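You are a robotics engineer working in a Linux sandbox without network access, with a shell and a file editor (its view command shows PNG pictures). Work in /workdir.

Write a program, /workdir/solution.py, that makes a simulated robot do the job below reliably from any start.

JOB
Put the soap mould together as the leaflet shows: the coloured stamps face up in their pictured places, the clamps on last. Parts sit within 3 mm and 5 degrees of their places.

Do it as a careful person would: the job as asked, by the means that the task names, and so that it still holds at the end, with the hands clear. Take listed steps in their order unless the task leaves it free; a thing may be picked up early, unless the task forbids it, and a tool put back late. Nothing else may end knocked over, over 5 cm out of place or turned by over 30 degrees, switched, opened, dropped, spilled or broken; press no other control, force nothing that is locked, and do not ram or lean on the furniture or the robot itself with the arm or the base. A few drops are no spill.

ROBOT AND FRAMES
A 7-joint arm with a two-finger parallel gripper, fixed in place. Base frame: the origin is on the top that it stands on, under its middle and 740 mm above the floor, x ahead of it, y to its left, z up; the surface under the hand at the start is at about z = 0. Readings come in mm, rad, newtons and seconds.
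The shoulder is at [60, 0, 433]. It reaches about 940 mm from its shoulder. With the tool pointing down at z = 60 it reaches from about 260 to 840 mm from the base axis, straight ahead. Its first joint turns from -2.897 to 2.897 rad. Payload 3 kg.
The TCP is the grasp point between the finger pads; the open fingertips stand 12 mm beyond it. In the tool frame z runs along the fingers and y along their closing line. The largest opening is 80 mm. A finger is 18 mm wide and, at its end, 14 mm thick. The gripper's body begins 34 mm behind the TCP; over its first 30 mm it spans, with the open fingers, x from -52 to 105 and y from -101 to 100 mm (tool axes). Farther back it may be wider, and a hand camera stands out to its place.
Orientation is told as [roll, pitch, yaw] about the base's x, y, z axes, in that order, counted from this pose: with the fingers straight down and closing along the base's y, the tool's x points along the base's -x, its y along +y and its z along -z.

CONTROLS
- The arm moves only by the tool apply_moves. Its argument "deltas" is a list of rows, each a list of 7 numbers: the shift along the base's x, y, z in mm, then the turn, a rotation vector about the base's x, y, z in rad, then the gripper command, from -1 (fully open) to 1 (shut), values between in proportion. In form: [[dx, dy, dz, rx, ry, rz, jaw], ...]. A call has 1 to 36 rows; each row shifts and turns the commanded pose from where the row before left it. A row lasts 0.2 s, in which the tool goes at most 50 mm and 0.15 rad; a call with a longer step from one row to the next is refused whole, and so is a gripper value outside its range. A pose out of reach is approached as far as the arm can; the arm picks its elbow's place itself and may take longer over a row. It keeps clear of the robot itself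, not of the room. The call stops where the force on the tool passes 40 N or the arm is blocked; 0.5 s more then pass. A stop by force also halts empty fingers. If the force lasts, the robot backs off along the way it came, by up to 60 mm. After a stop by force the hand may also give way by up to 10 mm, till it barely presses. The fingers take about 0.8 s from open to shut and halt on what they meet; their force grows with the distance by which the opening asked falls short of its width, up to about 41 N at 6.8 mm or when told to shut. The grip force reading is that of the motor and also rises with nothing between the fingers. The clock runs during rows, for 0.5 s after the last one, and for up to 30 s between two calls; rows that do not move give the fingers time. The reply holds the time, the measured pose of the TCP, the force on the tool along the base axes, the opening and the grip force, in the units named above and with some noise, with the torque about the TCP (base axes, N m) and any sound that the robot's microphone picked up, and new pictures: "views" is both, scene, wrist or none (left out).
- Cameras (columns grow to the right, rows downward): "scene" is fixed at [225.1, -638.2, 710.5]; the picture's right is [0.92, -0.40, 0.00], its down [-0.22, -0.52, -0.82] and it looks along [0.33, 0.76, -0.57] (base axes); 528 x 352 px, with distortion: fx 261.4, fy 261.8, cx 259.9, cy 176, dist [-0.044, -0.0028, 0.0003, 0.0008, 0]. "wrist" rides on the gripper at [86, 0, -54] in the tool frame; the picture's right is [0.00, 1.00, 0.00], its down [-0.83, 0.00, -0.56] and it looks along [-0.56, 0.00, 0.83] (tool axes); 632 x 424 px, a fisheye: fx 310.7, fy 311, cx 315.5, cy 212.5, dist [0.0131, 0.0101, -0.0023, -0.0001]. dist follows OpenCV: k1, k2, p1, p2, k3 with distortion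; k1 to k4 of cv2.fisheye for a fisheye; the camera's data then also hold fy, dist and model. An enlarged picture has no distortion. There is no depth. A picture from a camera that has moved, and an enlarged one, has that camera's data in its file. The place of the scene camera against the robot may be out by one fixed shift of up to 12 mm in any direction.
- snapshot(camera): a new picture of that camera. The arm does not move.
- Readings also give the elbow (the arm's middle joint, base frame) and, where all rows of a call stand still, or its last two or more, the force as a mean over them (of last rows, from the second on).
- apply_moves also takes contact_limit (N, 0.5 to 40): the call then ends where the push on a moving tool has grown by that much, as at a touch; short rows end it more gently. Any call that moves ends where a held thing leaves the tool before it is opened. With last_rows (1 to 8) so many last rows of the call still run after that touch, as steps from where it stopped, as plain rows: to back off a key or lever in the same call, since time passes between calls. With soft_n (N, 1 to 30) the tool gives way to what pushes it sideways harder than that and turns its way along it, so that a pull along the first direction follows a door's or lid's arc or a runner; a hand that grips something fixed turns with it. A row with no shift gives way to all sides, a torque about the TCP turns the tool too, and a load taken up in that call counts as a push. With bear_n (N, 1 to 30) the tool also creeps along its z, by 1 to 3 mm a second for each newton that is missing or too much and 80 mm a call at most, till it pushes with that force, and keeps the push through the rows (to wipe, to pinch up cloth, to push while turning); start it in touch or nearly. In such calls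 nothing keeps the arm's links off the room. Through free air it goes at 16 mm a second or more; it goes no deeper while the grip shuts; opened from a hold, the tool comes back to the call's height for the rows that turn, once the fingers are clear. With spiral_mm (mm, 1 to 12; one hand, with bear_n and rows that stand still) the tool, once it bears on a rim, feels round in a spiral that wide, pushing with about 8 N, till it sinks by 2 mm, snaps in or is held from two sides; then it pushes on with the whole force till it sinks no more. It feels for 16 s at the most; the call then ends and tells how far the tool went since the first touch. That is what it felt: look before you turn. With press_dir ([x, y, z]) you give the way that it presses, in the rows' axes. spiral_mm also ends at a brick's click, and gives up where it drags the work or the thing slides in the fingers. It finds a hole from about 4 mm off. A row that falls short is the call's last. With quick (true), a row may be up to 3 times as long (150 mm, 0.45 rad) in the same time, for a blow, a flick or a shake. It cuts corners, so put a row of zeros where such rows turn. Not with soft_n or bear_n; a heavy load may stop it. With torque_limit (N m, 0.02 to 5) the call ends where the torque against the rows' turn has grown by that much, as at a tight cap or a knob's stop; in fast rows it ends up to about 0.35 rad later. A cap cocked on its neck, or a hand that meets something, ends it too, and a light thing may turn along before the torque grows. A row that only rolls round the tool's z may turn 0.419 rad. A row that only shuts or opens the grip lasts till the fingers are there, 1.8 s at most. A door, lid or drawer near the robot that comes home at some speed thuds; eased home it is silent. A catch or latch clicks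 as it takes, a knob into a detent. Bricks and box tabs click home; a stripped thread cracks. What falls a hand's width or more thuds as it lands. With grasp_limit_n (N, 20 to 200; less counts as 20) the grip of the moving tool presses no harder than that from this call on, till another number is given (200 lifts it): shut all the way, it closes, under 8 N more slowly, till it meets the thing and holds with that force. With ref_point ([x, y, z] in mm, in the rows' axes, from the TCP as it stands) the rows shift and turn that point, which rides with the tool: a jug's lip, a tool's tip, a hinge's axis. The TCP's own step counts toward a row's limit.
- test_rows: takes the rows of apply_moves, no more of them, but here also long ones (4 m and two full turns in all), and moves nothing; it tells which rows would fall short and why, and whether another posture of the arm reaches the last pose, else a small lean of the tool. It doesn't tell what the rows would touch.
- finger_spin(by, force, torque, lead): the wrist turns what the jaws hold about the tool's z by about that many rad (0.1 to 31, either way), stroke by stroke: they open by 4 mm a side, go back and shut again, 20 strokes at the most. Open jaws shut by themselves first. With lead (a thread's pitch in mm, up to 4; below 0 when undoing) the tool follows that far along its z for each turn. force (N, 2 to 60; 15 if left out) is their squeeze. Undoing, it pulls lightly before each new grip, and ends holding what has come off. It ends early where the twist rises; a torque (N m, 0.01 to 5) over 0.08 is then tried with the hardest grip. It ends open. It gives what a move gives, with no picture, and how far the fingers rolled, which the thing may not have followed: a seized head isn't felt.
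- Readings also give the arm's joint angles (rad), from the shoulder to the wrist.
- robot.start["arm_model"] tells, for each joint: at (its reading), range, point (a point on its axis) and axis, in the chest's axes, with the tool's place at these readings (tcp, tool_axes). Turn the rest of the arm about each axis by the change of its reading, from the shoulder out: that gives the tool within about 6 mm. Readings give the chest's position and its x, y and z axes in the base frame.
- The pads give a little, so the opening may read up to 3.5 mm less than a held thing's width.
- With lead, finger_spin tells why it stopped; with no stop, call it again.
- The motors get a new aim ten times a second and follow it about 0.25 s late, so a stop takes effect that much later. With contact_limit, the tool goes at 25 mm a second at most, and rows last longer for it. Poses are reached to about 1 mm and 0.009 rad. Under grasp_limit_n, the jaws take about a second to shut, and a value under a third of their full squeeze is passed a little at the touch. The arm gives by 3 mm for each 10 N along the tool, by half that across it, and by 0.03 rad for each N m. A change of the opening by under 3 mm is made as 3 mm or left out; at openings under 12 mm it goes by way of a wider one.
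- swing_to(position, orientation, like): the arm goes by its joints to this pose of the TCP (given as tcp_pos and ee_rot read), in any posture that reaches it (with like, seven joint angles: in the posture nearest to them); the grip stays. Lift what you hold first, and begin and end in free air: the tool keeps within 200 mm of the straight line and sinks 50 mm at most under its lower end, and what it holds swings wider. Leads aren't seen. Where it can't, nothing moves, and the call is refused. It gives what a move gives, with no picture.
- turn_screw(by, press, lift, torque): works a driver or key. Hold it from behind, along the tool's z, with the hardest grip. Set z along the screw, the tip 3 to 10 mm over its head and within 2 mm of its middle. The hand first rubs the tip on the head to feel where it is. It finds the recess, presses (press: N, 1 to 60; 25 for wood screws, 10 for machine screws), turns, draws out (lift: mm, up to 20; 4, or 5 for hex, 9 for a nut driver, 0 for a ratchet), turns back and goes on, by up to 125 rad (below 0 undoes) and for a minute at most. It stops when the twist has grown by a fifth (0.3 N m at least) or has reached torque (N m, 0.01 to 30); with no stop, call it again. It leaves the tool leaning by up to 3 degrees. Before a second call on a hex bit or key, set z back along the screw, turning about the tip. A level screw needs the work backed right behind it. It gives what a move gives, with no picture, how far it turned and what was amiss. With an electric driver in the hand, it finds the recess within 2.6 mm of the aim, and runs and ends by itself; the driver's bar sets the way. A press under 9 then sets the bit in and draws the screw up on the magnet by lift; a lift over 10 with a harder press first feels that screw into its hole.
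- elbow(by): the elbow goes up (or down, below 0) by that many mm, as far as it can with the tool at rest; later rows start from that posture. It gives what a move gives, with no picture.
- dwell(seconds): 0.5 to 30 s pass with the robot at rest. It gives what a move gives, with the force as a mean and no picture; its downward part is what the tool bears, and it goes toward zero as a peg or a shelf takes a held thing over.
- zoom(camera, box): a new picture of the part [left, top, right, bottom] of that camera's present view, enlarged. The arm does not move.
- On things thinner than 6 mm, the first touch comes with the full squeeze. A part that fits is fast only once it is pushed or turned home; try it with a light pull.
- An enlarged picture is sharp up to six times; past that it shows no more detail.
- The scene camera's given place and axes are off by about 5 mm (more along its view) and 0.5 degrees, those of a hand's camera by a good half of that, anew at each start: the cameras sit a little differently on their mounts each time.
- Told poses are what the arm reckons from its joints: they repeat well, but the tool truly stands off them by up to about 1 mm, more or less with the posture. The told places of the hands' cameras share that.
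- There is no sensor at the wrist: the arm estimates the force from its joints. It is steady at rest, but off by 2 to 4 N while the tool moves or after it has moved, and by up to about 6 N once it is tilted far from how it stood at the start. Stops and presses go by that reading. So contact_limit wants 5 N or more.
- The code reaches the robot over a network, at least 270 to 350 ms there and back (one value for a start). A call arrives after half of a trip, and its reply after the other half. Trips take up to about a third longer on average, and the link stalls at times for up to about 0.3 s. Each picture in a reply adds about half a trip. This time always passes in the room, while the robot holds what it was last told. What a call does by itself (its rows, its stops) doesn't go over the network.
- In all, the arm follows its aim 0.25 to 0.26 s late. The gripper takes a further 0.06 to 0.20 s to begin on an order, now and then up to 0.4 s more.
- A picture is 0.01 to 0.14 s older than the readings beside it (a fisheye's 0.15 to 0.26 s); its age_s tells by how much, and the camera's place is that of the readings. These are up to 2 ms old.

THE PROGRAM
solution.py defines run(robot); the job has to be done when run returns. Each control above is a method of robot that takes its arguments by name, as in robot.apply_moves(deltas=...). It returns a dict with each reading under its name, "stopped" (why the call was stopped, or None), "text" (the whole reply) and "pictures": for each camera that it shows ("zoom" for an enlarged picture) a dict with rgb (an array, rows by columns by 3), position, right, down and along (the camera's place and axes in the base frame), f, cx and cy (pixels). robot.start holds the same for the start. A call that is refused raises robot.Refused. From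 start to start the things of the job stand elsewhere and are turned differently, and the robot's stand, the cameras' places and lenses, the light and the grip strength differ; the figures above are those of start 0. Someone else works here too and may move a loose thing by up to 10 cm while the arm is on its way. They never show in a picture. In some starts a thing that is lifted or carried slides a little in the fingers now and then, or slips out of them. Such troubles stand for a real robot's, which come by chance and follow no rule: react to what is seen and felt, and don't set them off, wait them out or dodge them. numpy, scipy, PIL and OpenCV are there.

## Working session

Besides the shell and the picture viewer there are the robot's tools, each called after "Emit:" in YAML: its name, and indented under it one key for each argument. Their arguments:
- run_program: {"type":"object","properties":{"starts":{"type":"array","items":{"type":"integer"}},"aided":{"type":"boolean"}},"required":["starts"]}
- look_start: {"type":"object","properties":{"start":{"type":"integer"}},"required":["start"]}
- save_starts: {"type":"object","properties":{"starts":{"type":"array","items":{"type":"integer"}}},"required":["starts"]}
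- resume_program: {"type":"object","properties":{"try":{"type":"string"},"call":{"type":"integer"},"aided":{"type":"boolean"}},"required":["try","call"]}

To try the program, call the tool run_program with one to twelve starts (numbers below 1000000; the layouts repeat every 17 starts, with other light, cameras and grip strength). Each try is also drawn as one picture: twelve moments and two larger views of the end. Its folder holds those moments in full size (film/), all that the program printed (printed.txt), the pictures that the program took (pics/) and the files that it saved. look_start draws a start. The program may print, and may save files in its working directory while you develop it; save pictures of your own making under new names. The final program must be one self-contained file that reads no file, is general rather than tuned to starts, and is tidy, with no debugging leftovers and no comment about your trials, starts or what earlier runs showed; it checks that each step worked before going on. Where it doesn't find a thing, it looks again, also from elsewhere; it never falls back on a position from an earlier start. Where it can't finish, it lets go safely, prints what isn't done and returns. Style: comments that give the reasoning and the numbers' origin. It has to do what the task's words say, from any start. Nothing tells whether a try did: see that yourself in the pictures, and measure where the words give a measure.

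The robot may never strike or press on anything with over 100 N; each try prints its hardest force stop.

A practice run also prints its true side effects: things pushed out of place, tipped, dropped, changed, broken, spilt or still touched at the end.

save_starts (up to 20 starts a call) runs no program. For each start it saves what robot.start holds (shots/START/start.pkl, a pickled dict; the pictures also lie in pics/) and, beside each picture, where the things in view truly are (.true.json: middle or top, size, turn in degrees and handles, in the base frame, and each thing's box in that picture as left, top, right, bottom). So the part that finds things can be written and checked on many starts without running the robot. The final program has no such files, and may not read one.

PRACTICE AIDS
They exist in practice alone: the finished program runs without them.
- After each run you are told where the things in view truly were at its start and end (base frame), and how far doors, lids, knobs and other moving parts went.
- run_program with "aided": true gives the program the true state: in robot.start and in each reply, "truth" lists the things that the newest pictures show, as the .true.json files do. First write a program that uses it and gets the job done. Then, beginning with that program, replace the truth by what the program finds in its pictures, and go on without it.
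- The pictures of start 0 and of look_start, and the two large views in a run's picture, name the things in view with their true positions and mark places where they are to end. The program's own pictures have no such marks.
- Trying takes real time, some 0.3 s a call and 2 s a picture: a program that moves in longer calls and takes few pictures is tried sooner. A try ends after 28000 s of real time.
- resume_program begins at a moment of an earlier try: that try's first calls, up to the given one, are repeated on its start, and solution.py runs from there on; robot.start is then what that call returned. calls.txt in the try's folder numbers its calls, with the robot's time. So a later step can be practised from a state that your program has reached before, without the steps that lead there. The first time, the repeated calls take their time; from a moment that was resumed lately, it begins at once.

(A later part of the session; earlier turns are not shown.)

```bash
cd /workdir && cat src/50_work.py src/90_job.py src/95_debug.py; cat tmp/lg.sh tmp/ed.py
```

```text
# ---------------------------------------------------------------- the hand and its eye

TOUCH = 9.0            # N: above the force reading's own wander, and too little to harm anything
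HOVER = 7.0            # mm between a held part and its seat's rim while both are measured
SURE = .45             # the least share of its edges that a part shows from close by


class Trouble(Exception):
    """A step did not work out; the part is tried afresh."""


class Hand:
    """Looks, travels and keeps track of what the fingers hold."""

    def __init__(self, robot):
        self.robot, self.arm = robot, Arm(robot)
        self.camera, self.room = Camera(), Room()
        mount = inverse(self.arm.pose) @ View(robot.start['pictures']['wrist'], self.camera).told
        self.planner = Planner(self.arm.model, self.room, mount)
        self.held, self.grip = None, None
        self.way = None                  # the way out, while the hand is down among the things
        self.lost = {}                   # by kind and colour, where to look first for a part that is lost
        self.held_at = None              # where the held part was last known to be in the fingers

    def _view(self, picture):
        # The fingers are drawn a little large, but not towards each other, where a held part's edges are.
        return View(picture, self.camera, (finger_boxes(self.arm.width + 7).grown(2) + HAND_BODY).at(self.arm.pose))

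    def look(self):
        return self._view(NOTE(self.robot.snapshot(camera='wrist'))['pictures']['wrist'])

    def enlarge(self, view, points):
        """An enlarged picture of the part of the view that holds these points, by six times at most."""
        height, width = view.rgb.shape[:2]
        pixels = view.project(points)
        half = np.clip(np.ptp(pixels, axis=0).max() / 2 + 14, width / 12, height / 2 - 1)
        middle = np.clip((pixels.min(0) + pixels.max(0)) / 2, half, np.array([width, height]) - half)
        box = [int(value) for value in (*(middle - half), *(middle + half))]
        return self._view(self.robot.zoom(camera='wrist', box=box)['pictures']['zoom'])

    def look_at(self, points, height, twists=(0, 180, 90, -90)):
        vantage = self.planner.vantage(points, height, twists)
        if not vantage:
            raise Trouble('no place to look from')
        self.travel(*vantage)
        return self.look()

    def body(self):
        hand = hand_boxes(self.arm.width)
        return hand + self.held.shape.hull.at(self.held.local) if self.held else hand

    def travel(self, target, joints):
        """Swings to a pose in free air: directly, or else by way of higher ones."""
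        arm = self.arm

        def aloft(tool):
            radius, bearing = polar(tool[:3, 3])
            high = pose(from_polar(np.clip(radius, 400, 600), bearing, 420), tool[:3, :3])
            return high, arm.model.solve(high)

        self.withdraw()
        obstacles = self.planner.obstacles(self.held)
        for _ in range(2):
            here, there = aloft(arm.pose), aloft(target)
            halfway = aloft(arm.model.forward((arm.joints + joints) / 2)[0])
            for via in ([], [halfway], [there], [here], [here, halfway, there]):
                stops = via + [(target, joints)]
                postures = [arm.joints] + [posture for _, posture in stops]
                if all(posture is not None for posture in postures) and all(
                        self.planner.swing_is_clear(a, b, self.body(), obstacles) for a, b in zip(postures, postures[1:])):
                    try:
                        for stop in stops:
                            self.check(arm.swing(*stop))
                        return
                    except self.robot.Refused:
                        LOG('  refused', arm.joints, stop[1], arm.pose[:3, 3], stop[0][:3, 3])
            # The robot does not swing out of a cramped posture, but it does go up and out in a straight line.
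            up = shifted(arm.aim, [0, 0, max(0, 300 - arm.aim[2, 3])])
            out = pose([*aloft(up)[0][:2, 3], up[2, 3]], up[:3, :3])
            for path in ([up, out], [out]):
                steps = [step for a, b in zip([arm.aim] + path, path) for step in between(a, b, 20)]
                if all(self.body().at(step).gap(obstacles, 6) > 5 for step in steps):
                    arm.move(*path)
                    self.check()
                    break
        raise Trouble('no clear way')

    def check(self, stopped=None):
        """Raises the trouble, if the last move was stopped or has lost what the fingers held."""
        part, here = self.held, self.arm.pose[:3, 3]
        if part and self.arm.width < self.grip.width - min(4, self.grip.width / 2):
            self.held = None
            self.forget(part)
            if np.linalg.norm((here - self.held_at)[:2]) > 150:
                self.lost[part.kind, part.colour] += [self.held_at, (self.held_at + here) / 2]
            self.arm.set_opening(self.grip.width + 2 * ROOM_TO_LEAVE)
            raise Trouble(f'the {part.name} slipped out')
        self.held_at = here
        if stopped:
            raise Trouble(stopped)

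    def forget(self, part):
        self.lost[part.kind, part.colour] = [part.pose[:3, 3]]
        self.room.things = self.room.without(part)

    def descend(self, way):
        """Comes down a way from free air to its last corner, slowly once the fingers are near the things."""
        self.travel(way.poses[-1], way.joints)
        self.way = way
        self.check(self.arm.move(*way.poses[-2:0:-1], step=14))

    def withdraw(self):
        """Goes straight up from wherever the hand is, and on along the way out."""
        way, self.way = self.way, None
        if way:
            rise = way.poses[1][2, 3] - self.arm.aim[2, 3]
            if rise > 1:
                self.check(self.arm.move(shifted(self.arm.aim, [0, 0, rise]), step=9))
            self.check(self.arm.move(*way.poses[2:]))

    def settle_on(self, target):
        """The arm ignores turns under half a degree, so it comes to the pose from a wider turn and from above."""
        aside = pose(target[:3, 3] + [0, 0, 4], turn(2, 1.5 * DEG) @ target[:3, :3])
        self.check(self.arm.move(aside, aside, target, target, step=12))


def run(robot):
    assembler = Assembler(robot)
    assembler.survey()
    for place in assembler.places:
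        LOG(place.name, f"t={assembler.arm.reply['t']:.0f}")
        if not assembler.fill(place):
            print('not done:', place.name)
            break
    with contextlib.suppress(Trouble):
        assembler.put_away()


np.set_printoptions(precision=1,suppress=True,linewidth=170)
_L=[]; VERBOSE=0
def LOG(*a):
    _L.append(' '.join(str(x) for x in a)); open('log.txt','a').write(_L[-1]+'\n')
_print=print
def print(*a):
    LOG('!!',*a); _print(str(' '.join(map(str,a)))[:110])
def TW(a,b): return twist_between(a,b)*[1,1,1,57.3,57.3,57.3]
_N=[0]
def SAVE(view,probes,k=1.5):
    im=cv2.resize(view.rgb,None,fx=k,fy=k,interpolation=cv2.INTER_CUBIC)
    for p in probes:
        if p.view is view:
            for q,a in zip(view.project(apply(p.thing.pose,p.points)),p.agreed):
                cv2.circle(im,tuple(int(round(((x+.5)*k-.5)*8)) for x in q),8,(0,255,0) if a>.25 else (255,0,0),-1,cv2.LINE_AA,3)
    _N[0]+=1; cv2.imwrite(f'm{_N[0]}.jpg',im[...,::-1]); _L and open('log.txt','a').write(f'[m{_N[0]}]')
import pickle
_D=[0]
def DUMP(tag,a,*views):
    T=a.room.things; _D[0]+=1
    pickle.dump(dict(tag=tag,things=[(t.kind,t.colour,t.pose,None if t.carrier is None else 'base' if t.carrier is a.base else 'arm') for t in T],
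        places=[T.index(p.part) if p.part in T else -1 for p in a.places],offset=a.camera.offset,table=a.camera.table,pose=a.arm.pose,width=a.arm.width,
        joints=a.arm.joints,grip=a.grip and dict(vars(a.grip)),outline=a.room.outline,walls=vars(a.room.walls),start={k:v for k,v in a.robot.start.items() if k!='pictures'},mount=a.planner.mount,
        views=[({**v.lens,'rgb':cv2.imencode('.png',v.rgb)[1]},vars(v.screen)) for v in views]),open(f'd{_D[0]}.pkl','wb'))
    open('log.txt','a').write(f'[d{_D[0]}]')
_T=[None]
def NOTE(r):
    if r.get('truth') and r.get('pictures'): _T[0]=r['truth']
    if 'thud' in r.get('text','') or r.get('sound'): LOG('  SOUND',r.get('sound'),r['t'])
    if r.get('stopped') and 'contact' not in r['stopped'] and 'touch' not in r['stopped']: LOG('  STOP',r['stopped'][:90],np.array(r['tcp_pos']))
    return r
def TRUE(a,part):
    c=[t for t in _T[0] or [] if part.name.split()[0] in t['name'].replace('mould ','').replace('dark ','') or part.kind in t['name'] and not part.colour]
    if c:
        t=min(c,key=lambda t:np.linalg.norm(t['centre']-part.pose[:3,3])); d=(t['centre']-part.pose[:3,3])@part.pose[:3,:3]
        LOG('    true-est',d,f"tilt {t.get('tilt',0)} est {np.degrees(np.arccos(min(1,abs(part.pose[2,2])))):.1f}")
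#!/bin/bash
# lg.sh RUN PATTERN [N]: compact log from the first line matching PATTERN
sed -e 's/\[m[0-9]*\]//g' -e 's/  */ /g' -e 's/\[ /[/g' -e 's/ \]/]/g' -e 's/-0\. /0 /g' -e 's/\. / /g' /workdir/runs/$1/log.txt | awk -v p="$2" '$0~p{f=1} f' | head -${3:-40} | cut -c1-150
def sub(path,a,b):
    path='/workdir/src/'+path; s=open(path).read(); assert s.count(a)>=1,(path,a[:60]); open(path,'w').write(s.replace(a,b))
def between(path,a,b,new):
    "replaces from the start of a up to (not including) b; b=None means to the end"
    path='/workdir/src/'+path; s=open(path).read(); i=s.index(a); j=len(s) if b is None else s.index(b,i+1); open(path,'w').write(s[:i]+new+s[j:])
```

```bash
cd /workdir && cat src/60_parts.py
```

```text
# ---------------------------------------------------------------- finding, taking and seating parts

# Further tries at a seat, in mm along and across the part, in case the pictures mislead a little.
NUDGES = ((0, 0), (0, 0), (.9, 0), (-.9, 0), (0, .7), (0, -.7), (1.8, 0), (-1.8, 0))
SEATED = .55           # a seated part shows about 0.8 of its edges, an empty seat under 0.4 of them
UPRIGHT = [np.eye(3)]
ON_END = [turn(1, -math.pi / 2), turn(1, math.pi / 2)]


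class Assembler(Hand):
    def __init__(self, robot):
        super().__init__(robot)
        self.base = None
        self.places = [place for step in leaflet_steps() for place in step]

    # ------------------------------------------------------------ finding

    def survey(self):
        """Looks over the table from two rings of poses, 400 mm up, and learns how the camera sits."""
        arm, room, views = self.arm, self.room, []
        self.check(arm.move(shifted(arm.aim, [0, 0, max(0, 400 - arm.aim[2, 3])]), step=40))
        for radius, pitch, bearings in ((360, 38, (85, 50, 17, -17, -50, -85)), (560, 16, (-60, -25, 10, 45, 78))):
            for bearing in bearings:
                tool = tool_pose(from_polar(radius, bearing * DEG, 400), bearing * DEG, pitch * DEG)
                self.travel(tool, arm.model.solve(tool))
                views.append(self.look())
        self.camera.table = table_colour(views)
        room.find_table(views)
        room.scan(views, SHOULDER, 1050, FAMILIES[:2])
        if not room.all('base'):
            self.search('base')
        self.base = base = room.all('base')[0]
        corners = apply(base.pose, base.shape.corners())
        close = [self.look_at(apply(base.pose, .7 * base.shape.corners()), 290, [twist]) for twist in (-90, 0, 90, 180)]
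        room.things.remove(base)
        agreed = calibrate(base, close + [sketch.view for sketch in best_sketches(corners, room.sketch(views), 3)], room.things)
        LOG(f'cal {agreed:.2f}', base.pose[:3, 3], TW(np.eye(4), self.camera.offset))
        if agreed < .5:
            raise Trouble('the views of the base disagree')
        base.score, room.things = 1.0, [base]
        DUMP('survey', self, *views, *close)
        room.scan(views + close, SHOULDER, 1050)
        LOG('  lacks', [colour or kinds[0] for kinds, colour in FAMILIES if room.lacks(kinds, colour)])

    def examine(self, points, height):
        """Looks at the points from two sides, and brings the room up to date round them.  Returns the views."""
        views = []
        for twists in ((0, 180), (90, -90)):
            with contextlib.suppress(Trouble):
                views.append(self.look_at(points, height, twists))
        if views:
            DUMP('examine', self, *views)
            for thing in self.room.review(views):
                LOG('  gone', thing.name, thing.pose[:3, 3])
                self.forget(thing)
            self.room.scan(views, points.mean(0), 430)
        return views

    def search(self, kind, colour=None):
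        """Looks for such a thing: where one was lost, at its rest, and then all over the table."""
        room = self.room
        first = self.lost.pop((kind, colour), []) + [rest.pose[:3, 3] for rest in room.all(REST_OF.get(kind))]
        spots = [from_polar(radius, bearing * DEG, 0) for radius, step in ((260, 55), (490, 31), (720, 22))
                 for bearing in range(-110, 111, step)]
        spots.sort(key=lambda spot: np.linalg.norm(spot - (first or [SHOULDER])[0]))
        for spot in first + [spot for spot in spots if inside(room.outline, spot) > 40]:
            self.examine(np.array([[x, y, 0] for x in (-90, 90) for y in (-90, 90)]) + [*spot[:2], 10], 270)
            if room.loose(kind, colour):
                return
        raise Trouble(f'no {colour or kind} is to be seen')

    def inspect(self, part):
        """Finds the part anew from close by, and returns it as it then appears."""
        room = self.room
        self.forget(part)
        views = self.examine(apply(part.pose, part.shape.corners(12)), 220)
        seen = min(room.loose(part.kind, part.colour), default=None,
                   key=lambda thing: np.linalg.norm(thing.pose[:3, 3] - part.pose[:3, 3]))
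        if not seen or np.linalg.norm(seen.pose[:3, 3] - part.pose[:3, 3]) > 40:
            raise Trouble(f'the {part.name} is not where it was')
        if seen.kind == 'stamp':
            # On edge, its motif cannot be read; it is then taken to be turned as before.
            seen.pose = max((seen.pose @ pose(rotation=half) for half in HALF_TURNS),
                            key=lambda frame: np.trace(frame[:3, :3].T @ part.pose[:3, :3]))
            if abs(seen.pose[2, 2]) > .6:
                close = self.enlarge(views[-1], apply(seen.pose, seen.shape.corners()))
                refine(seen, views + [close], room.without(seen), (2, 1))
                turn_to_motif(seen, close)
        LOG(f'  inspect {seen.score:.2f}', seen.pose[:3, 3], 'up', seen.pose[2, :3], TW(part.pose, seen.pose))
        TRUE(self, seen)
        return seen

    # ------------------------------------------------------------ taking

    def pick(self, plan):
        arm, part, grip = self.arm, plan.part, plan.grip
        arm.opening = grip.width + 2 * ROOM_TO_TAKE
        self.descend(plan.fetch)
        before = part.pose
        view = self.look()
        DUMP('near', self, view)
        score = refine(part, [view], self.room.without(part), (5, 2.5, 1.2))
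        LOG(f'  near {score:.2f}', TW(before, part.pose))
        if score < SURE:
            part.pose = before
            raise Trouble(f'the {part.name} is not under the hand')
        tool = part.pose @ grip.tool
        tool[2, 3] += max(0, .6 - lowest(finger_boxes(arm.opening).at(tool)))
        self.settle_on(shifted(tool, [0, 0, min(grip.bite + 8, arm.aim[2, 3] - tool[2, 3])]))
        stopped = arm.move(tool, step=3, contact_limit=TOUCH + 3)
        if stopped and arm.pose[2, 3] - tool[2, 3] > 2:
            raise Trouble(f'the fingers met something on the way to the {part.name}: {stopped}')
        arm.set_opening(0)
        LOG('  width', arm.width)
        # The pads give, so the opening reads up to 3.5 mm under the part's width.
        if not -min(3.6, grip.width / 2) < arm.width - grip.width < 1.5:
            arm.set_opening(grip.width + 2 * ROOM_TO_TAKE)
            raise Trouble(f'the fingers missed the {part.name}')
        self.held, self.grip, self.held_at = part, grip, arm.pose[:3, 3]
        part.ride(arm)
        self.withdraw()

    # ------------------------------------------------------------ measuring

    def measure_held(self, view, doubt=False):
        """Finds the part in the fingers, where it may have slid or turned between the pads.

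        Only its edges count, since its colour is lost in the hand's shadow.
        """
        held, others = self.held, self.room.without(self.held)
        across = abs(held.local[1, :3]) > .7

        def trial(shift, sink, pivot, reach):
            thing = Thing(held.kind, self.arm.pose @ pose((shift, 0, sink), turn(1, pivot * DEG)) @ held.local, held.colour)
            unknown = Unknown(thing, 'local', np.r_[np.where(across, .7, reach * .6), np.where(across, reach / 100, .008)])
            probes = fit([thing], [view], [unknown], others, [r for r in (5, 2, 1) if r <= reach])
            return agreement(thing, probes), thing

        DUMP('held', self, view)
        score, best = trial(0, 0, 0, 2)
        LOG(f'  held {score:.2f}', TW(held.pose, best.pose))
        if doubt or score < .72:
            # Another hold has to explain the picture clearly better to be believed.
            for shift, sink, pivot in itertools.product((0, -7, 7, -15, 15), (0, 6), (0, -8, 8, -20, 20)):
                other, thing = trial(shift, sink, pivot, 5)
                if other - .04 > score:
                    score, best = other - .04, thing
            LOG(f'  held again {score:.2f}', TW(held.pose, best.pose))
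        held.pose = best.pose
        TRUE(self, held)
        return score

    def measure_mould(self, view, reaches):
        """Fits the base and all that sits on it to one picture, and returns the base's agreement."""
        base = self.base
        seated = [thing for thing in self.room.things if thing.carrier is base]
        unknowns = [Unknown(base, 'local', [reaches[0] / 2, reaches[0] / 2, .7, .002, .002, reaches[0] / 400])]
        for thing in seated:
            unknowns.append(Unknown(thing, 'local', [.3, .3, .15, .004, .001, .003]))
            unknowns[-1].prior = self.seat_of(thing)
        probes = fit([base] + seated, [view], unknowns, self.room.without(base, *seated), reaches)
        SAVE(view, probes)
        return agreement(base, probes)

    def seat_of(self, part):
        """The pose, in the base's frame, of the part's place, turned the way the part is."""
        place = next(place for place in self.places if place.part is part)
        return min(place.poses, key=lambda seat: np.linalg.norm(twist_between(seat, part.local)[3:]))

    def locate_base(self, view):
        """Makes sure that the base is still where it was, else finds it again."""
        before = self.base.pose
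        score = self.measure_mould(view, (6, 3, 1.5))
        LOG(f'  base {score:.2f}', TW(before, self.base.pose))
        if score < .42:
            room, base = self.room, self.base
            views = [self.look_at(apply(before, base.shape.corners()), 380, twists) for twists in ((0, 180), (90, -90))]
            things = room.things
            room.things = [thing for thing in things if thing is not base and thing.carrier is not base]
            room.scan(views, before[:3, 3], 300, FAMILIES[1:2])
            base.pose = room.all('base')[0].pose if room.all('base') else before
            room.things = things
            raise Trouble('the base is not where it was')

    def misfit(self, part, seat):
        """How far the part's corners stand above, and beside, where they belong."""
        corners = part.shape.corners()
        off = apply(inverse(self.base.pose) @ part.pose, corners) - apply(seat, corners)
        return off[:, 2].max(), np.linalg.norm(off[:, :2], axis=1).max()

    # ------------------------------------------------------------ putting

    def bring(self, target):
        """Carries the held part down to just over the target, checking both on the way."""
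        part = self.held

        def find_way():
            return self.planner.bring(part, self.grip, target, self.planner.obstacles(part), 1.5 if target.place else 5)

        way = find_way()
        if not way:
            raise Trouble(f'the {part.name} cannot be brought there in this grip')
        self.travel(way.poses[-1], way.joints)
        view = self.look()
        if self.measure_held(view) < .45 and target.place:
            raise Trouble(f'the {part.name} has shifted in the fingers')
        self.grip = Grip(inverse(part.local), self.grip.width, self.grip.bite)
        if target.place:
            seat = inverse(self.base.pose) @ target.pose
            self.locate_base(view)
            target.pose = self.base.pose @ seat
        way = find_way()
        if not way:
            raise Trouble(f'the {part.name} has slid too far in the fingers')
        self.way = way
        self.check(self.arm.move(*way.poses[:0:-1], step=14))

    def lower(self, tool):
        """Goes down till the part, or a finger, bears on something."""
        self.arm.move(shifted(tool, [0, 0, -3]), step=2.5, contact_limit=TOUCH)
        self.check()

    def let_go(self):
        part = self.held
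        part.ride(None)
        self.held, part.free = None, True
        self.arm.set_opening(self.grip.width + 2 * ROOM_TO_LEAVE)
        return part

    def set_down(self, target):
        part = self.held
        self.bring(target)
        self.lower(shifted(target.pose @ inverse(part.local), [0, 0, -10]))
        self.let_go()
        part.pose = shifted(part.pose, [0, 0, -lowest(part.hull)])
        self.withdraw()

    def seat(self, target):
        """Lowers the held part into its place; where it catches on a rim, it is lifted and measured again."""
        part, place, arm = self.held, target.place, self.arm
        seat = inverse(self.base.pose) @ target.pose
        place.tried = [seat]
        self.bring(target)
        for attempt, (along, across) in enumerate(NUDGES):
            def tool(height):
                return shifted(nudged(self.base.pose @ seat, [along, across, 0, 0, 0, 0]) @ inverse(part.local), [0, 0, height])

            self.settle_on(tool(place.depth + HOVER))
            view = self.look()
            self.measure_held(view, doubt=attempt > 0)
            before = self.base.pose
            score = self.measure_mould(view, (3, 1.5, .9))
            LOG(f'  hover {score:.2f}', TW(before, self.base.pose))
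            self.settle_on(tool(place.depth + 4))
            self.lower(tool(0))
            short = arm.pose[2, 3] - tool(0)[2, 3]
            view = self.look()
            self.measure_held(view)
            self.measure_mould(view, (3, 1.5, .9))
            above, beside = self.misfit(part, seat)
            LOG(f'  peck {along, across} short {short:.1f} above {above:.1f} beside {beside:.1f}', TW(self.base.pose @ seat, part.pose), arm.reply['stopped'] and 'stop', arm.force)
            # Once it is well under the last rim, it can only go on to its seat.
            limit = min(place.depth * .6, place.guided + 4)
            if min(above, short + .6) < limit and above < limit + 3 and beside < 3:
                break
            self.check(arm.move(shifted(arm.aim, [0, 0, max(2, tool(place.depth + 3)[2, 3] - arm.aim[2, 3])]), step=8))
        else:
            raise Trouble(f'the {part.name} does not go in')
        self.let_go()
        self.check(arm.move(shifted(arm.aim, [0, 0, self.way.poses[1][2, 3] - arm.aim[2, 3]]), step=9))
        seated = self.confirm(place, self.look(), [seat])
        self.withdraw()
        if not seated:
            raise Trouble(f'the {part.name} does not sit in its place')

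    def confirm(self, place, view, seats):
        """Whether the picture shows a part in the place, turned as one of the seats.  If so, it counts as seated."""
        DUMP('confirm', self, view)
        self.measure_mould(view, (4, 2, 1))
        for seat in seats:
            part = Thing(place.kind, self.base.pose @ seat, place.colour)
            # The sigmas are those of a part within its play.
            unknown = Unknown(part, 'local', [.4, .4, .4, .006, .003, .004])
            others = [thing for thing in self.room.things if thing.carrier or thing.hull.gap(part.hull, 0) > -3]
            score = agreement(part, fit([part], [view], [unknown], others, (2, 1)))
            LOG(f'  confirm {part.name} {score:.2f} above/beside', np.array(self.misfit(part, seat)))
            TRUE(self, part)
            if score > SEATED and max(self.misfit(part, seat)) < 2.5:
                part.ride(self.base)
                place.part, self.room.things = part, others + [part]
                return True
        return False

    # ------------------------------------------------------------ one place

    def targets(self, place):
        return [Target(self.base.pose @ seat, place) for seat in place.poses]

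    def advance(self, place, refused):
        """Seats a part in the place, or else moves one to where it can be taken better."""
        planner = self.planner
        if place.tried:
            # The part may have dropped in after all; the search by colour would miss wood on wood.
            seat, place.tried = place.tried, None
            view = self.look_at(apply(self.base.pose @ seat[0], SHAPES[place.kind].corners(30)), 190)
            if self.confirm(place, view, seat):
                return
        if not self.room.loose(place.kind, place.colour):
            self.search(place.kind, place.colour)
        parts = self.room.loose(place.kind, place.colour)
        if len(parts) > 1:
            plans = [planner.plan(part, self.targets(place), refused) for part in parts]
            parts = [parts[np.argmin([plan.cost if plan else np.inf for plan in plans])]]
        part = self.inspect(parts[0])
        plan = planner.plan(part, self.targets(place), refused)
        if not plan or ('divider' not in part.kind and plan.grip.cost > 2 and not place.eased):
            # An awkward grip is only good for bringing the part out to where a better one can be had.
            spots, frame = [], part.pose
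            for spot in planner.free_spots(part, UPRIGHT):
                part.pose = spot.pose
                better = planner.plan(part, self.targets(place), refused)
                if better and (not plan or better.grip.cost < plan.grip.cost - 1):
                    spots.append(spot)
            part.pose = frame
            plan = (planner.plan(part, spots, refused) or plan
                    or planner.plan(part, planner.free_spots(part, ON_END), refused))
        if not plan:
            raise Trouble(f'there is no way to take the {part.name}')
        LOG(f'  plan {plan.cost:.1f}', 'seat' if plan.target.place else 'table', plan.grip.tool[:3, 3], f'lean {np.degrees(np.arccos(-(part.pose @ plan.grip.tool)[2, 2])):.0f} bite', plan.grip.bite)
        refused.append(plan.grip)
        self.pick(plan)
        if plan.target.place:
            self.seat(plan.target)
        else:
            self.set_down(plan.target)
            refused.clear()
            place.eased = True

    def put_away(self):
        """Frees the hand: what it holds goes on to a free patch of the table, as nearly as can be the way up it is."""
        self.withdraw()
        part = self.held
        if not part:
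            self.arm.set_opening(FULL_OPENING)
            return
        ways = [turn(0, flip) @ way for way in WAYS_UP for flip in (0, math.pi)]
        obstacles = self.planner.obstacles(part)
        for rotation in sorted(ways, key=lambda way: -way[2] @ part.pose[2, :3])[:3]:
            for target in self.room.random.permutation(self.planner.free_spots(part, [rotation])):
                if self.planner.bring(part, self.grip, target, obstacles, 5):
                    return self.set_down(target)
        raise Trouble(f'there is nowhere to put the {part.name}')

    def fill(self, place, tries=8):
        refused = []
        for _ in range(tries):
            try:
                self.put_away()
                self.advance(place, refused)
            except Trouble as trouble:
                print(f'{place.name}: {trouble}')
            if place.part:
                return True
        return False
```

Emit:
run_program:
  starts: [102,104,108,111]
  aided: true

```text
start 102: the program ran to its end; ended at 1134 s after 574 calls; force stops 0; side effects: none; picture: runs/023_start102/film.png
truly, at the start (base frame, mm): pink soap stamp middle [484.0, 113.0, 6.0], turned 141.0 degrees; orange soap stamp middle [264.0, 9.0, 6.0], turned 97.0 degrees; yellow soap stamp middle [331.0, -27.0, 6.0], turned -4.0 degrees; green soap stamp middle [196.0, -200.0, 6.0], turned -67.0 degrees; purple soap stamp middle [671.0, -72.0, 6.0], turned 134.0 degrees; blue soap stamp middle [378.0, -266.0, 6.0], turned -57.0 degrees; dark mould clamp middle [183.0, 459.0, 14.0], turned 78.0 degrees; dark mould clamp middle [526.0, 484.0, 14.0], turned 86.0 degrees; long divider middle [372.0, 534.0, 29.0], turned -82.0 degrees; mould side middle [419.0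, 540.0, 33.0], turned -82.0 degrees; mould side middle [467.0, 547.0, 33.0], turned 98.0 degrees; short divider middle [395.0, -93.0, 29.0], turned -101.0 degrees; short divider middle [436.0, -100.0, 29.0], turned -101.0 degrees; mould end middle [478.0, -108.0, 29.0], turned -101.0 degrees; mould end middle [519.0, -116.0, 29.0], turned -101.0 degrees; leaflet middle [653.0, 230.0, 133.0], turned -90.0 degrees
truly, at the end (base frame, mm): pink soap stamp middle [326.0, 256.0, 26.0], turned 90.0 degrees; orange soap stamp middle [326.0, 200.0, 26.0], turned 90.0 degrees; yellow soap stamp middle [326.0, 144.0, 26.0], turned -90.0 degrees; green soap stamp middle [250.0, 256.0, 26.0], turned -90.0 degrees; purple soap stamp middle [250.0, 200.0, 26.0], turned -90.0 degrees; blue soap stamp middle [250.0, 144.0, 26.0], turned 90.0 degrees; dark mould clamp middle [288.0, 308.0, 62.0], turned 0.0 degrees; dark mould clamp middle [289.0, 91.0, 62.0], turned 0.0 degrees; long divider middle [288.0, 200.0, 47.0], turned -90.0 degrees; mould side middle [208.0, 200.0, 43.0], turned -90.0 degrees; mould side middle [368.0, 200.0, 43.0], turned 90.0 degrees; short divider middle [288.0, 172.0, 47.0], turned 180.0 degrees; short divider middle [288.0, 228.0, 47.0], turned 0.0 degrees; mould end middle [288.0, 112.0, 47.0], turned 0.0 degrees; mould end middle [288.0, 288.0, 47.0], turned -180.0 degrees; soap mould base middle [285.0, 200.0, 12.0], turned -90.0 degrees
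pink stamp: the pink stamp slipped out
purple stamp: the purple stamp slipped out
purple stamp: the purple stamp slipped out

start 104: the program ran to its end; ended at 920 s after 488 calls; force stops 0; side effects: none; picture: runs/023_start104/film.png
truly, at the start (base frame, mm): pink soap stamp middle [544.0, -109.0, 6.0], turned 136.0 degrees; orange soap stamp middle [213.0, 45.0, 6.0], turned -164.0 degrees; yellow soap stamp middle [251.0, -49.0, 6.0], turned -2.0 degrees; green soap stamp middle [280.0, -192.0, 6.0], turned 48.0 degrees; purple soap stamp middle [259.0, -367.0, 6.0], turned -166.0 degrees; blue soap stamp middle [197.0, -147.0, 6.0], turned -147.0 degrees; dark mould clamp middle [648.0, 232.0, 20.0], turned -144.0 degrees; dark mould clamp middle [676.0, 193.0, 20.0], turned -144.0 degrees; long divider middle [705.0, 155.0, 29.0], turned -144.0 degrees; mould side middle [733.0, 116.0, 33.0], turned -144.0 degrees; mould side middle [762.0, 78.0, 33.0], turned 36.0 degrees; short divider middle [329.0, -237.0, 29.0], turned -135.0 degrees; short divider middle [359.0, -267.0, 29.0], turned -135.0 degrees; mould end middle [398.0, -154.0, 23.0], turned -41.0 degrees; mould end middle [472.0, -436.0, 23.0], turned -31.0 degrees; slotted rest middle [373.0, -281.0, 10.0], turned -135.0 degrees
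truly, at the end (base frame, mm): pink soap stamp middle [517.0, 56.0, 26.0], turned -135.0 degrees; orange soap stamp middle [478.0, 17.0, 26.0], turned -135.0 degrees; yellow soap stamp middle [438.0, -23.0, 26.0], turned -135.0 degrees; green soap stamp middle [463.0, 110.0, 26.0], turned -135.0 degrees; purple soap stamp middle [424.0, 70.0, 26.0], turned -135.0 degrees; blue soap stamp middle [385.0, 31.0, 26.0], turned -135.0 degrees; dark mould clamp middle [375.0, -33.0, 62.0], turned -45.0 degrees; dark mould clamp middle [528.0, 121.0, 62.0], turned 135.0 degrees; long divider middle [452.0, 44.0, 47.0], turned -135.0 degrees; mould side middle [395.0, 101.0, 43.0], turned -135.0 degrees; mould side middle [508.0, -13.0, 43.0], turned 45.0 degrees; short divider middle [472.0, 64.0, 47.0], turned -45.0 degrees; short divider middle [432.0, 24.0, 47.0], turned -45.0 degrees; mould end middle [389.0, -19.0, 47.0], turned -45.0 degrees; mould end middle [514.0, 106.0, 47.0], turned 135.0 degrees; soap mould base middle [449.0, 46.0, 12.0], turned -135.0 degrees
yellow stamp: the yellow stamp slipped out
purple stamp: the purple stamp is not under the hand
purple stamp: the purple stamp is not where it was
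side: the side slipped out

start 108: the program ran to its end; ended at 1201 s after 648 calls; force stops 3, the hardest at 59 N; side effects: none; picture: runs/023_start108/film.png
truly, at the start (base frame, mm): pink soap stamp middle [586.0, 86.0, 6.0], turned -14.0 degrees; orange soap stamp middle [204.0, 147.0, 6.0], turned -80.0 degrees; yellow soap stamp middle [240.0, 28.0, 6.0], turned 83.0 degrees; green soap stamp middle [263.0, -116.0, 6.0], turned 132.0 degrees; purple soap stamp middle [255.0, 89.0, 6.0], turned -86.0 degrees; blue soap stamp middle [386.0, 205.0, 6.0], turned -23.0 degrees; dark mould clamp middle [73.0, 585.0, 14.0], turned -31.0 degrees; dark mould clamp middle [445.0, 610.0, 14.0], turned 101.0 degrees; long divider middle [266.0, 656.0, 29.0], turned -74.0 degrees; mould side middle [312.0, 669.0, 33.0], turned -74.0 degrees; mould side middle [358.0, 682.0, 33.0], turned 106.0 degrees; short divider middle [352.0, 61.0, 29.0], turned -92.0 degrees; short divider middle [394.0, 59.0, 29.0], turned -92.0 degrees; mould end middle [450.0, 272.0, 23.0], turned 94.0 degrees; mould end middle [478.0, 56.0, 29.0], turned -92.0 degrees; leaflet middle [603.0, 434.0, 133.0], turned -90.0 degrees
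truly, at the end (base frame, mm): pink soap stamp middle [276.0, 406.0, 26.0], turned 90.0 degrees; orange soap stamp middle [276.0, 350.0, 26.0], turned -90.0 degrees; yellow soap stamp middle [276.0, 294.0, 26.0], turned -90.0 degrees; green soap stamp middle [200.0, 406.0, 26.0], turned -90.0 degrees; purple soap stamp middle [200.0, 350.0, 26.0], turned -90.0 degrees; blue soap stamp middle [200.0, 294.0, 26.0], turned 90.0 degrees; dark mould clamp middle [238.0, 459.0, 62.0], turned 0.0 degrees; dark mould clamp middle [238.0, 241.0, 62.0], turned -180.0 degrees; long divider middle [238.0, 351.0, 47.0], turned -90.0 degrees; mould side middle [158.0, 351.0, 43.0], turned -90.0 degrees; mould side middle [318.0, 351.0, 43.0], turned 90.0 degrees; short divider middle [238.0, 378.0, 47.0], turned -180.0 degrees; short divider middle [238.0, 323.0, 47.0], turned 0.0 degrees; mould end middle [239.0, 439.0, 47.0], turned 180.0 degrees; mould end middle [238.0, 263.0, 47.0], turned 0.0 degrees; soap mould base middle [234.0, 350.0, 12.0], turned -90.0 degrees
orange stamp: the orange stamp does not go in
end: the end is not where it was
long divider: the long divider is not where it was
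long divider: the long divider is not where it was
long divider: the long divider is not where it was
short divider: the short divider is not where it was

start 111: the program ran to its end; ended at 967 s after 471 calls; force stops 0; side effects: none; picture: runs/023_start111/film.png
truly, at the start (base frame, mm): pink soap stamp middle [238.0, -127.0, 6.0], turned -153.0 degrees; orange soap stamp middle [263.0, 12.0, 6.0], turned -167.0 degrees; yellow soap stamp middle [527.0, -283.0, 6.0], turned -101.0 degrees; green soap stamp middle [188.0, -187.0, 6.0], turned -82.0 degrees; purple soap stamp middle [350.0, -39.0, 6.0], turned -132.0 degrees; blue soap stamp middle [492.0, -161.0, 6.0], turned 37.0 degrees; dark mould clamp middle [588.0, 461.0, 14.0], turned -137.0 degrees; dark mould clamp middle [689.0, 270.0, 20.0], turned -110.0 degrees; long divider middle [734.0, 254.0, 29.0], turned -110.0 degrees; mould side middle [779.0, 237.0, 33.0], turned -110.0 degrees; mould side middle [824.0, 221.0, 33.0], turned 70.0 degrees; short divider middle [329.0, -166.0, 29.0], turned -135.0 degrees; short divider middle [359.0, -196.0, 29.0], turned -135.0 degrees; mould end middle [584.0, 2.0, 23.0], turned 68.0 degrees; mould end middle [418.0, -255.0, 29.0], turned -135.0 degrees; soap mould base middle [449.0, 117.0, 12.0], turned -135.0 degrees
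truly, at the end (base frame, mm): pink soap stamp middle [518.0, 127.0, 26.0], turned -135.0 degrees; orange soap stamp middle [479.0, 88.0, 26.0], turned 45.0 degrees; yellow soap stamp middle [439.0, 48.0, 26.0], turned -135.0 degrees; green soap stamp middle [464.0, 181.0, 26.0], turned -134.0 degrees; purple soap stamp middle [425.0, 142.0, 26.0], turned -135.0 degrees; blue soap stamp middle [385.0, 102.0, 26.0], turned -135.0 degrees; dark mould clamp middle [588.0, 461.0, 14.0], turned -137.0 degrees; dark mould clamp middle [688.0, 271.0, 20.0], turned -111.0 degrees; long divider middle [733.0, 254.0, 29.0], turned -111.0 degrees; mould side middle [394.0, 171.0, 43.0], turned -135.0 degrees; mould side middle [508.0, 58.0, 43.0], turned 45.0 degrees; short divider middle [327.0, -164.0, 29.0], turned -135.0 degrees; short divider middle [358.0, -195.0, 29.0], turned -135.0 degrees; mould end middle [389.0, 52.0, 47.0], turned -45.0 degrees; mould end middle [513.0, 177.0, 47.0], turned 135.0 degrees; slotted rest middle [733.0, 254.0, 10.0], turned -111.0 degrees
yellow stamp: the fingers met something on the way to the yellow stamp: stopped in row 4: the force on the too
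long divider: the long divider is not where it was
long divider: the long divider is not where it was
long divider: the long divider is not where it was
long divider: the long divider is not where it was
long divider: the long divider is not where it was
long divider: the long divider is not where it was
long divider: the long divider is not where it was
long divider: the long divider is not where it was
not done: long divider
```

View /workdir/runs/023_start102/film.png

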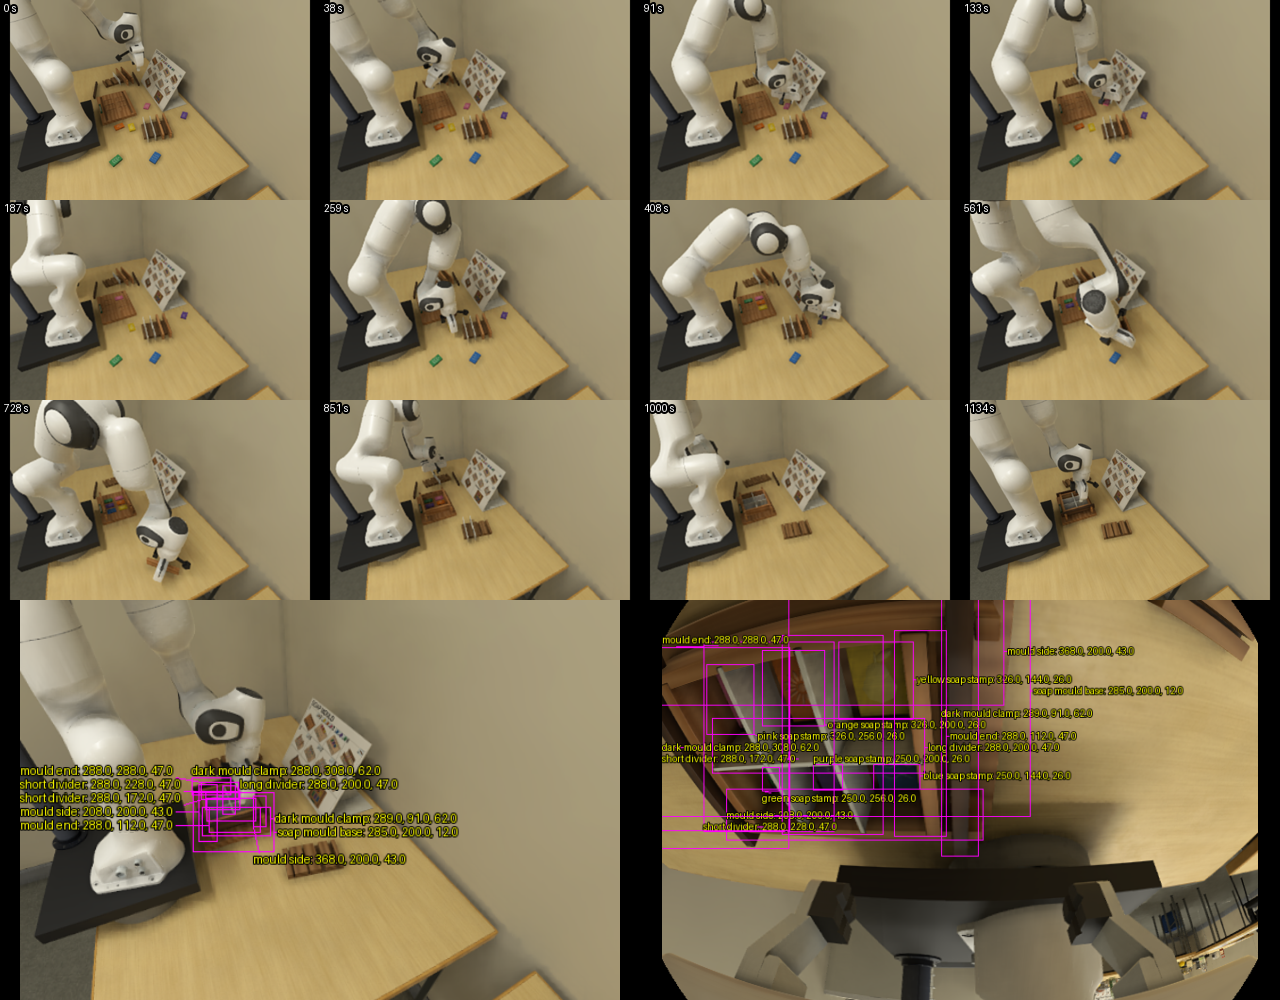

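```bash
cd /workdir && cp -r src tmp/src_v2 && tmp/lg.sh 023_start111 '^long divider' 40; cat src/27_room.py
```

```text
long divider t=745
[d78]!! long divider: the long divider is not where it was
[d79][d80]!! long divider: the long divider is not where it was
[d81][d82]!! long divider: the long divider is not where it was
[d83][d84]!! long divider: the long divider is not where it was
[d85][d86][d87][d88][d89][d90] gone short divider [733.5 247.1 47.6]
[d91]!! long divider: the long divider is not where it was
[d92][d93]!! long divider: the long divider is not where it was
[d94][d95]!! long divider: the long divider is not where it was
[d96][d97]!! long divider: the long divider is not where it was
!! not done: long divider
# ---------------------------------------------------------------- the room

STAMP_COLOURS = ('pink', 'orange', 'yellow', 'green', 'purple', 'blue')
# All that is on the table, in the order of the search: large and tall things first, since they hide the others.
# The kinds of one family look alike.
FAMILIES = ([(('leaflet',), None), (('base',), None), (('side', 'side', 'end', 'end'), None),
             (('long rest', 'short rest'), None), (('long divider', 'short divider', 'short divider'), None),
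             (('clamp', 'clamp'), None)] + [(('stamp',), colour) for colour in STAMP_COLOURS])
HALF_TURNS = [np.eye(3)] + [turn(axis, math.pi) for axis in range(3)]
# A true thing shows over half of its edges and a mean colour gain over 0.4; shadows and clutter show under 0.3 of the edges.
LEAST_EDGES, LEAST_GAIN = .36, .25
LEAST_MATCH = 27       # what a third of a stamp's top gives; less is glare, or a corner of something


def best_sketches(points, sketches, count):
    """Those that show the points largest."""
    def worth(sketch):
        _, distance, visible = sketch.find(apply(inverse(sketch.frame), points))
        return (visible / distance ** 2).sum()

    return sorted(filter(worth, sketches), key=worth, reverse=True)[:count]


def alike(thing, other):
    """Whether two supposed things fill the same room, to within 3 mm."""
    corners, others = (apply(one.pose, one.shape.corners()) for one in (thing, other))
    return np.linalg.norm(corners[:, None] - others, axis=2).min(1).max() < 3


def turn_to_cuts(thing, views, others):
    """A silhouette is the same any way round; its notches and grooves, or its label, tell how a thing lies."""
    blockers = boxes_of(others)

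    def label(frame, view):
        points = apply(frame, [(x, (LABEL[2] + LABEL[3]) / 2, 12) for x in range(LABEL[0], LABEL[1], 4)])
        return -likenesses(sample(view.log, view.project(points)), view.camera.table)['wood'].mean()

    def cuts(frame, view):
        triples, normals = thing.shape.openings
        triples, normals = apply(frame, triples), normals @ frame[:3, :3].T
        to_eye = view.eye - triples[:, 0]
        seen = view.shows((triples + normals[:, None]).reshape(-1, 3), blockers).reshape(-1, 3).all(1)
        weight = seen * np.maximum((unit(to_eye) * normals).sum(1) - .15, 0) * view.lens['f'] / np.linalg.norm(to_eye, axis=1)
        # An opening differs from the face on both of its sides; wood figure does so by under 0.15.
        values = sample(view.log, view.project(triples))
        contrast = np.linalg.norm(values[:, 1:] - values[:, :1], axis=2).min(1)
        return weight @ (np.minimum(contrast, .6) - .15)

    frames = [thing.pose @ pose(rotation=half) for half in (HALF_TURNS if thing.kind in TRAVEL_IN_SEAT else HALF_TURNS[::3])]
    scores = [sum((label if thing.kind == 'base' else cuts)(frame, view) for view in views) for frame in frames]
    thing.pose = frames[np.argmax(scores)]
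    return np.array(scores)


def calibrate(base, views, others):
    """Finds how the camera truly sits, from views of the base with the hand turned in different ways.

    The mount is off by several mm, more than the base's edges lie apart.  So the base is first
    found in each view by itself, and the mount that makes those places agree starts the joint fit.
    """
    camera, corners, sightings = views[0].camera, base.shape.corners(), []
    for view in views:
        trials = [Thing('base', nudged(base.pose, [x, y, 0, 0, 0, 0])) for x, y in ((0, 0), (6, 6), (-6, 6), (6, -6), (-6, -6))]
        scores = [agreement(trial, fit([trial], [view], [Unknown(trial, 'local', [8, 8, 8, .01, .01, .01])], others, (10, 5, 2.5, 1.2)))
                  for trial in trials]
        sightings.append((view.told, apply(inverse(view.frame) @ trials[np.argmax(scores)].pose, corners)))
    mount_sigma = np.array([3, 3, 4, .007, .007, .007])
    x0, y0, yaw0 = *base.pose[:2, 3], yaw_of(base.pose)

    def poses(values):
        x, y, yaw = values[6:]
        return nudged(np.eye(4), values[:6] * mount_sigma), pose((x0 + x, y0 + y, 12), turn(2, yaw0 + yaw * DEG))

    def misses(values):
        mount, place = poses(values)
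        return np.r_[np.ravel([apply(told @ mount, seen) - apply(place, corners) for told, seen in sightings]), values[:6]]

    mount = Unknown(camera, 'offset', mount_sigma)
    camera.offset, base.pose = poses(least_squares(misses, np.zeros(9), loss='soft_l1').x)
    place = Unknown(base, 'local', [10, 10, .05, .0005, .0005, .02])
    errors = [Unknown(view, 'error', [.3, .3, .3, .0007, .0007, .0007]) for view in views]
    return agreement(base, fit([base], views, [mount, place] + errors, others, (2, 1.2, .8)))


class Room:
    """What is known of the table and the things on it."""

    def __init__(self):
        self.things = []
        self.outline = SHOULDER[:2] + 1100 * np.array([[-1, -1], [1, -1], [1, 1], [-1, 1]])
        self.walls = Boxes()
        self.random = np.random.default_rng(0)

    def all(self, kind, colour=None):
        return [thing for thing in self.things if (thing.kind, thing.colour) == (kind, colour)]

    def loose(self, kind, colour=None):
        return [thing for thing in self.all(kind, colour) if thing.carrier is None]

    def without(self, *things):
        return [thing for thing in self.things if thing not in things]

    def lacks(self, kinds, colour):
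        return any(len(self.all(kind, colour)) < kinds.count(kind) for kind in kinds)

    def sketch(self, views):
        sketches = [Sketch(view) for view in views]
        for sketch in sketches:
            sketch.draw(self.outline, self.things)
        return sketches

    def find_table(self, views):
        sketches = self.sketch(views)
        lattice = Lattice(sketches, self.outline.min(0), self.outline.max(0), [0])
        top, spots = lattice.mean([sketch.like['table'] for sketch in sketches], .05)[..., 0] > .4, lattice.points[:, :, 0, :2]
        count, labels = cv2.connectedComponents(cv2.morphologyEx(np.uint8(top), cv2.MORPH_OPEN, np.ones((5, 5))))
        near = np.linalg.norm(spots - SHOULDER[:2], axis=-1) < 450
        ours = 1 + np.bincount(labels[near], minlength=count + 1)[1:].argmax()
        # Its far corners are out of sight, but it is a rectangle.
        self.outline = cv2.convexHull(cv2.boxPoints(cv2.minAreaRect(spots[labels == ours])))[:, 0].astype(float)
        # Any edge that is too far off for the robot to stand at may have a wall just behind it.
        for a, b in zip(self.outline, np.roll(self.outline, -1, 0)):
            frame = pose([*(a + b) / 2, 0], turn(2, math.atan2(*(b - a)[::-1])))
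            if apply(inverse(frame), SHOULDER)[1] > 450:
                reach = np.linalg.norm(b - a) / 2
                self.walls += Boxes.spanning((-reach, reach, -200, -15, -100, 1500)).at(frame)

    def review(self, views):
        """Fits the loose things that the views show well, and returns those that they contradict."""
        sketches, gone = self.sketch(views), []
        for thing in [thing for thing in self.things if thing.carrier is None and thing.kind not in ('base', 'leaflet')]:
            owned = [(sketch.owner == id(thing)) & (sketch.depth < 450) for sketch in sketches]
            area = sum(((sketch.depth[part] / sketch.FOCUS) ** 2).sum() for sketch, part in zip(sketches, owned))
            if area > .4 * thing.shape.size.prod() / thing.shape.size.min():
                colour = np.concatenate([sketch.agreed[part] for sketch, part in zip(sketches, owned)]).mean()
                if colour < .35 or refine(thing, views, self.without(thing), (7, 3.5, 1.5)) < LEAST_EDGES:
                    gone.append(thing)
        return gone

    def scan(self, views, middle, reach, families=FAMILIES):
        """Adds the missing things that the views show within reach of a point."""
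        sketches = self.sketch(views)
        lattice = Lattice(sketches, np.maximum(middle[:2] - reach, self.outline.min(0)),
                          np.minimum(middle[:2] + reach, self.outline.max(0)))
        spots = lattice.points[:, :, 0, :2]
        for kinds, colour in families:
            untried, size = inside(self.outline, spots) > 5, SHAPES[kinds[0]].size
            for _ in range(len(kinds) + 4):
                if not self.lacks(kinds, colour):
                    break
                gains = {sketch: sketch.gain(colour or MATERIAL_OF[kinds[0]]) for sketch in sketches}
                volume = lattice.mean([gain.mean(1) for gain in gains.values()], .3)
                worth = untried * cv2.GaussianBlur(np.maximum(volume.max(2), 0), (0, 0), np.median(size) / 4 / lattice.PITCH)
                if worth.max() < .08:
                    break
                distance = np.linalg.norm(spots - spots[np.unravel_index(worth.argmax(), worth.shape)], axis=-1)
                volume *= (distance < size.max() / 3 + 10)[..., None]
                seeds = lattice.points[volume > .6 * volume.max()]
                chosen = best_sketches(seeds, sketches, 6)
                thing = self._identify(kinds, colour, seeds, chosen, [gains[sketch] for sketch in chosen])
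                if thing and self._admit(thing, kinds.count(thing.kind)):
                    for sketch in sketches:
                        sketch.draw(self.outline, self.things)
                else:
                    untried &= distance > size.max() / 3 + 10

    def _suggestions(self, kind, spot):
        """Poses near the spot with a part standing in the middle of a rest's slot: either may point to the other."""
        for other in self.things:
            if np.linalg.norm(other.pose[:2, 3] - spot) < 220:
                part, rest = (other.kind, kind) if kind in SLOTS else (kind, other.kind)
                size, level = SHAPES[part].size, pose((*other.pose[:2, 3], 0), turn(2, yaw_of(other.pose)))
                for y in [y for y, thickness in SLOTS[rest] if thickness == size[1]] if REST_OF.get(part) == rest else ():
                    if kind == part:
                        yield level @ pose((0, y, SLOT_FLOOR + size[2] / 2))
                    else:
                        yield from (level @ pose(rotation=half) @ pose((0, -y, 10)) for half in HALF_TURNS[::3])

    def _identify(self, kinds, colour, seeds, sketches, gains):
        """The thing that explains the seeds best, by its silhouette and then by its edges, or None."""
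        def silhouette(thing):
            return np.ravel(silhouette_gain(thing.shape, thing.pose[None, :3, :3], thing.pose[None, :3, 3], sketches, gains))

        # Things mostly lie level, and often stand in the slots; the other poses have to do better to be believed.
        trials = [(1.1, Thing(kind, frame)) for kind in sorted(set(kinds)) for frame in self._suggestions(kind, seeds[:, :2].mean(0))]
        trials += [(1 - .06 * aloft - .05 * aslant, Thing(kind, frame, colour, bool(aloft)))
                   for kind in sorted(set(kinds)) for frame, aloft, aslant in hunt(kind, seeds, sketches, gains, self.random)]
        matches = np.array([trust * match(*silhouette(thing)) for trust, thing in trials])
        tried, best = [], (0, None, None)
        for k in np.argsort(-matches):
            trust, thing = trials[k]
            if matches[k] < max(.8 * matches.max(), LEAST_MATCH) or any(alike(thing, other) for other in tried):
                continue
            tried.append(Thing(thing.kind, thing.pose, colour))
            views = [sketch.view for sketch in best_sketches(apply(thing.pose, thing.shape.corners()), sketches, 3)]
            doubt = max(4, thing.shape.size.max() / 40)
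            edges = refine(thing, views, self.things, (2 * doubt, doubt, doubt / 2, doubt / 4))
            gain, area = silhouette(thing)
            thing.score, worth = trust * edges * gain / (area + 1), trust * edges * match(gain, area)
            if len(self.all(thing.kind, colour)) >= kinds.count(thing.kind):
                worth *= .85                     # there are enough of this kind already
            VERBOSE > 1 and LOG('    ', thing.name, trust, f'{matches[k]:.0f} {match(gain, area):.0f} {gain / (area + 1):.2f} e {edges:.2f}', thing.pose[:3, 3], thing.pose[2, :3])
            if edges > LEAST_EDGES and gain > LEAST_GAIN * area and worth > best[0] and thing.hull.gap(STAND + FOOT, 0) > -3:
                best = worth, thing, views
        _, thing, views = best
        VERBOSE and LOG('  ?', kinds[0], seeds.mean(0).round(), len(seeds), f'{matches.max():.0f}', thing and (thing.name, thing.pose[:3, 3].round(), round(float(thing.score), 2)))
        if thing and thing.kind not in ('stamp', 'leaflet'):
            turn_to_cuts(thing, views, self.things)
            refine(thing, views, self.things, (2, 1))
        return thing

    def _admit(self, thing, quota):
        """Takes the thing in, if it is better borne out than the loose ones that it overlaps or that have its name."""
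        rivals = [other for other in self.things if thing.boxes.gap(other.boxes, 0) < -4]
        namesakes = [other for other in self.all(thing.kind, thing.colour) if other not in rivals]
        if len(namesakes) >= quota:
            rivals.append(min(namesakes, key=lambda other: other.score))
        if any(other.score >= thing.score for other in rivals):
            return False
        self.things = self.without(*rivals) + [thing]
        return True
```

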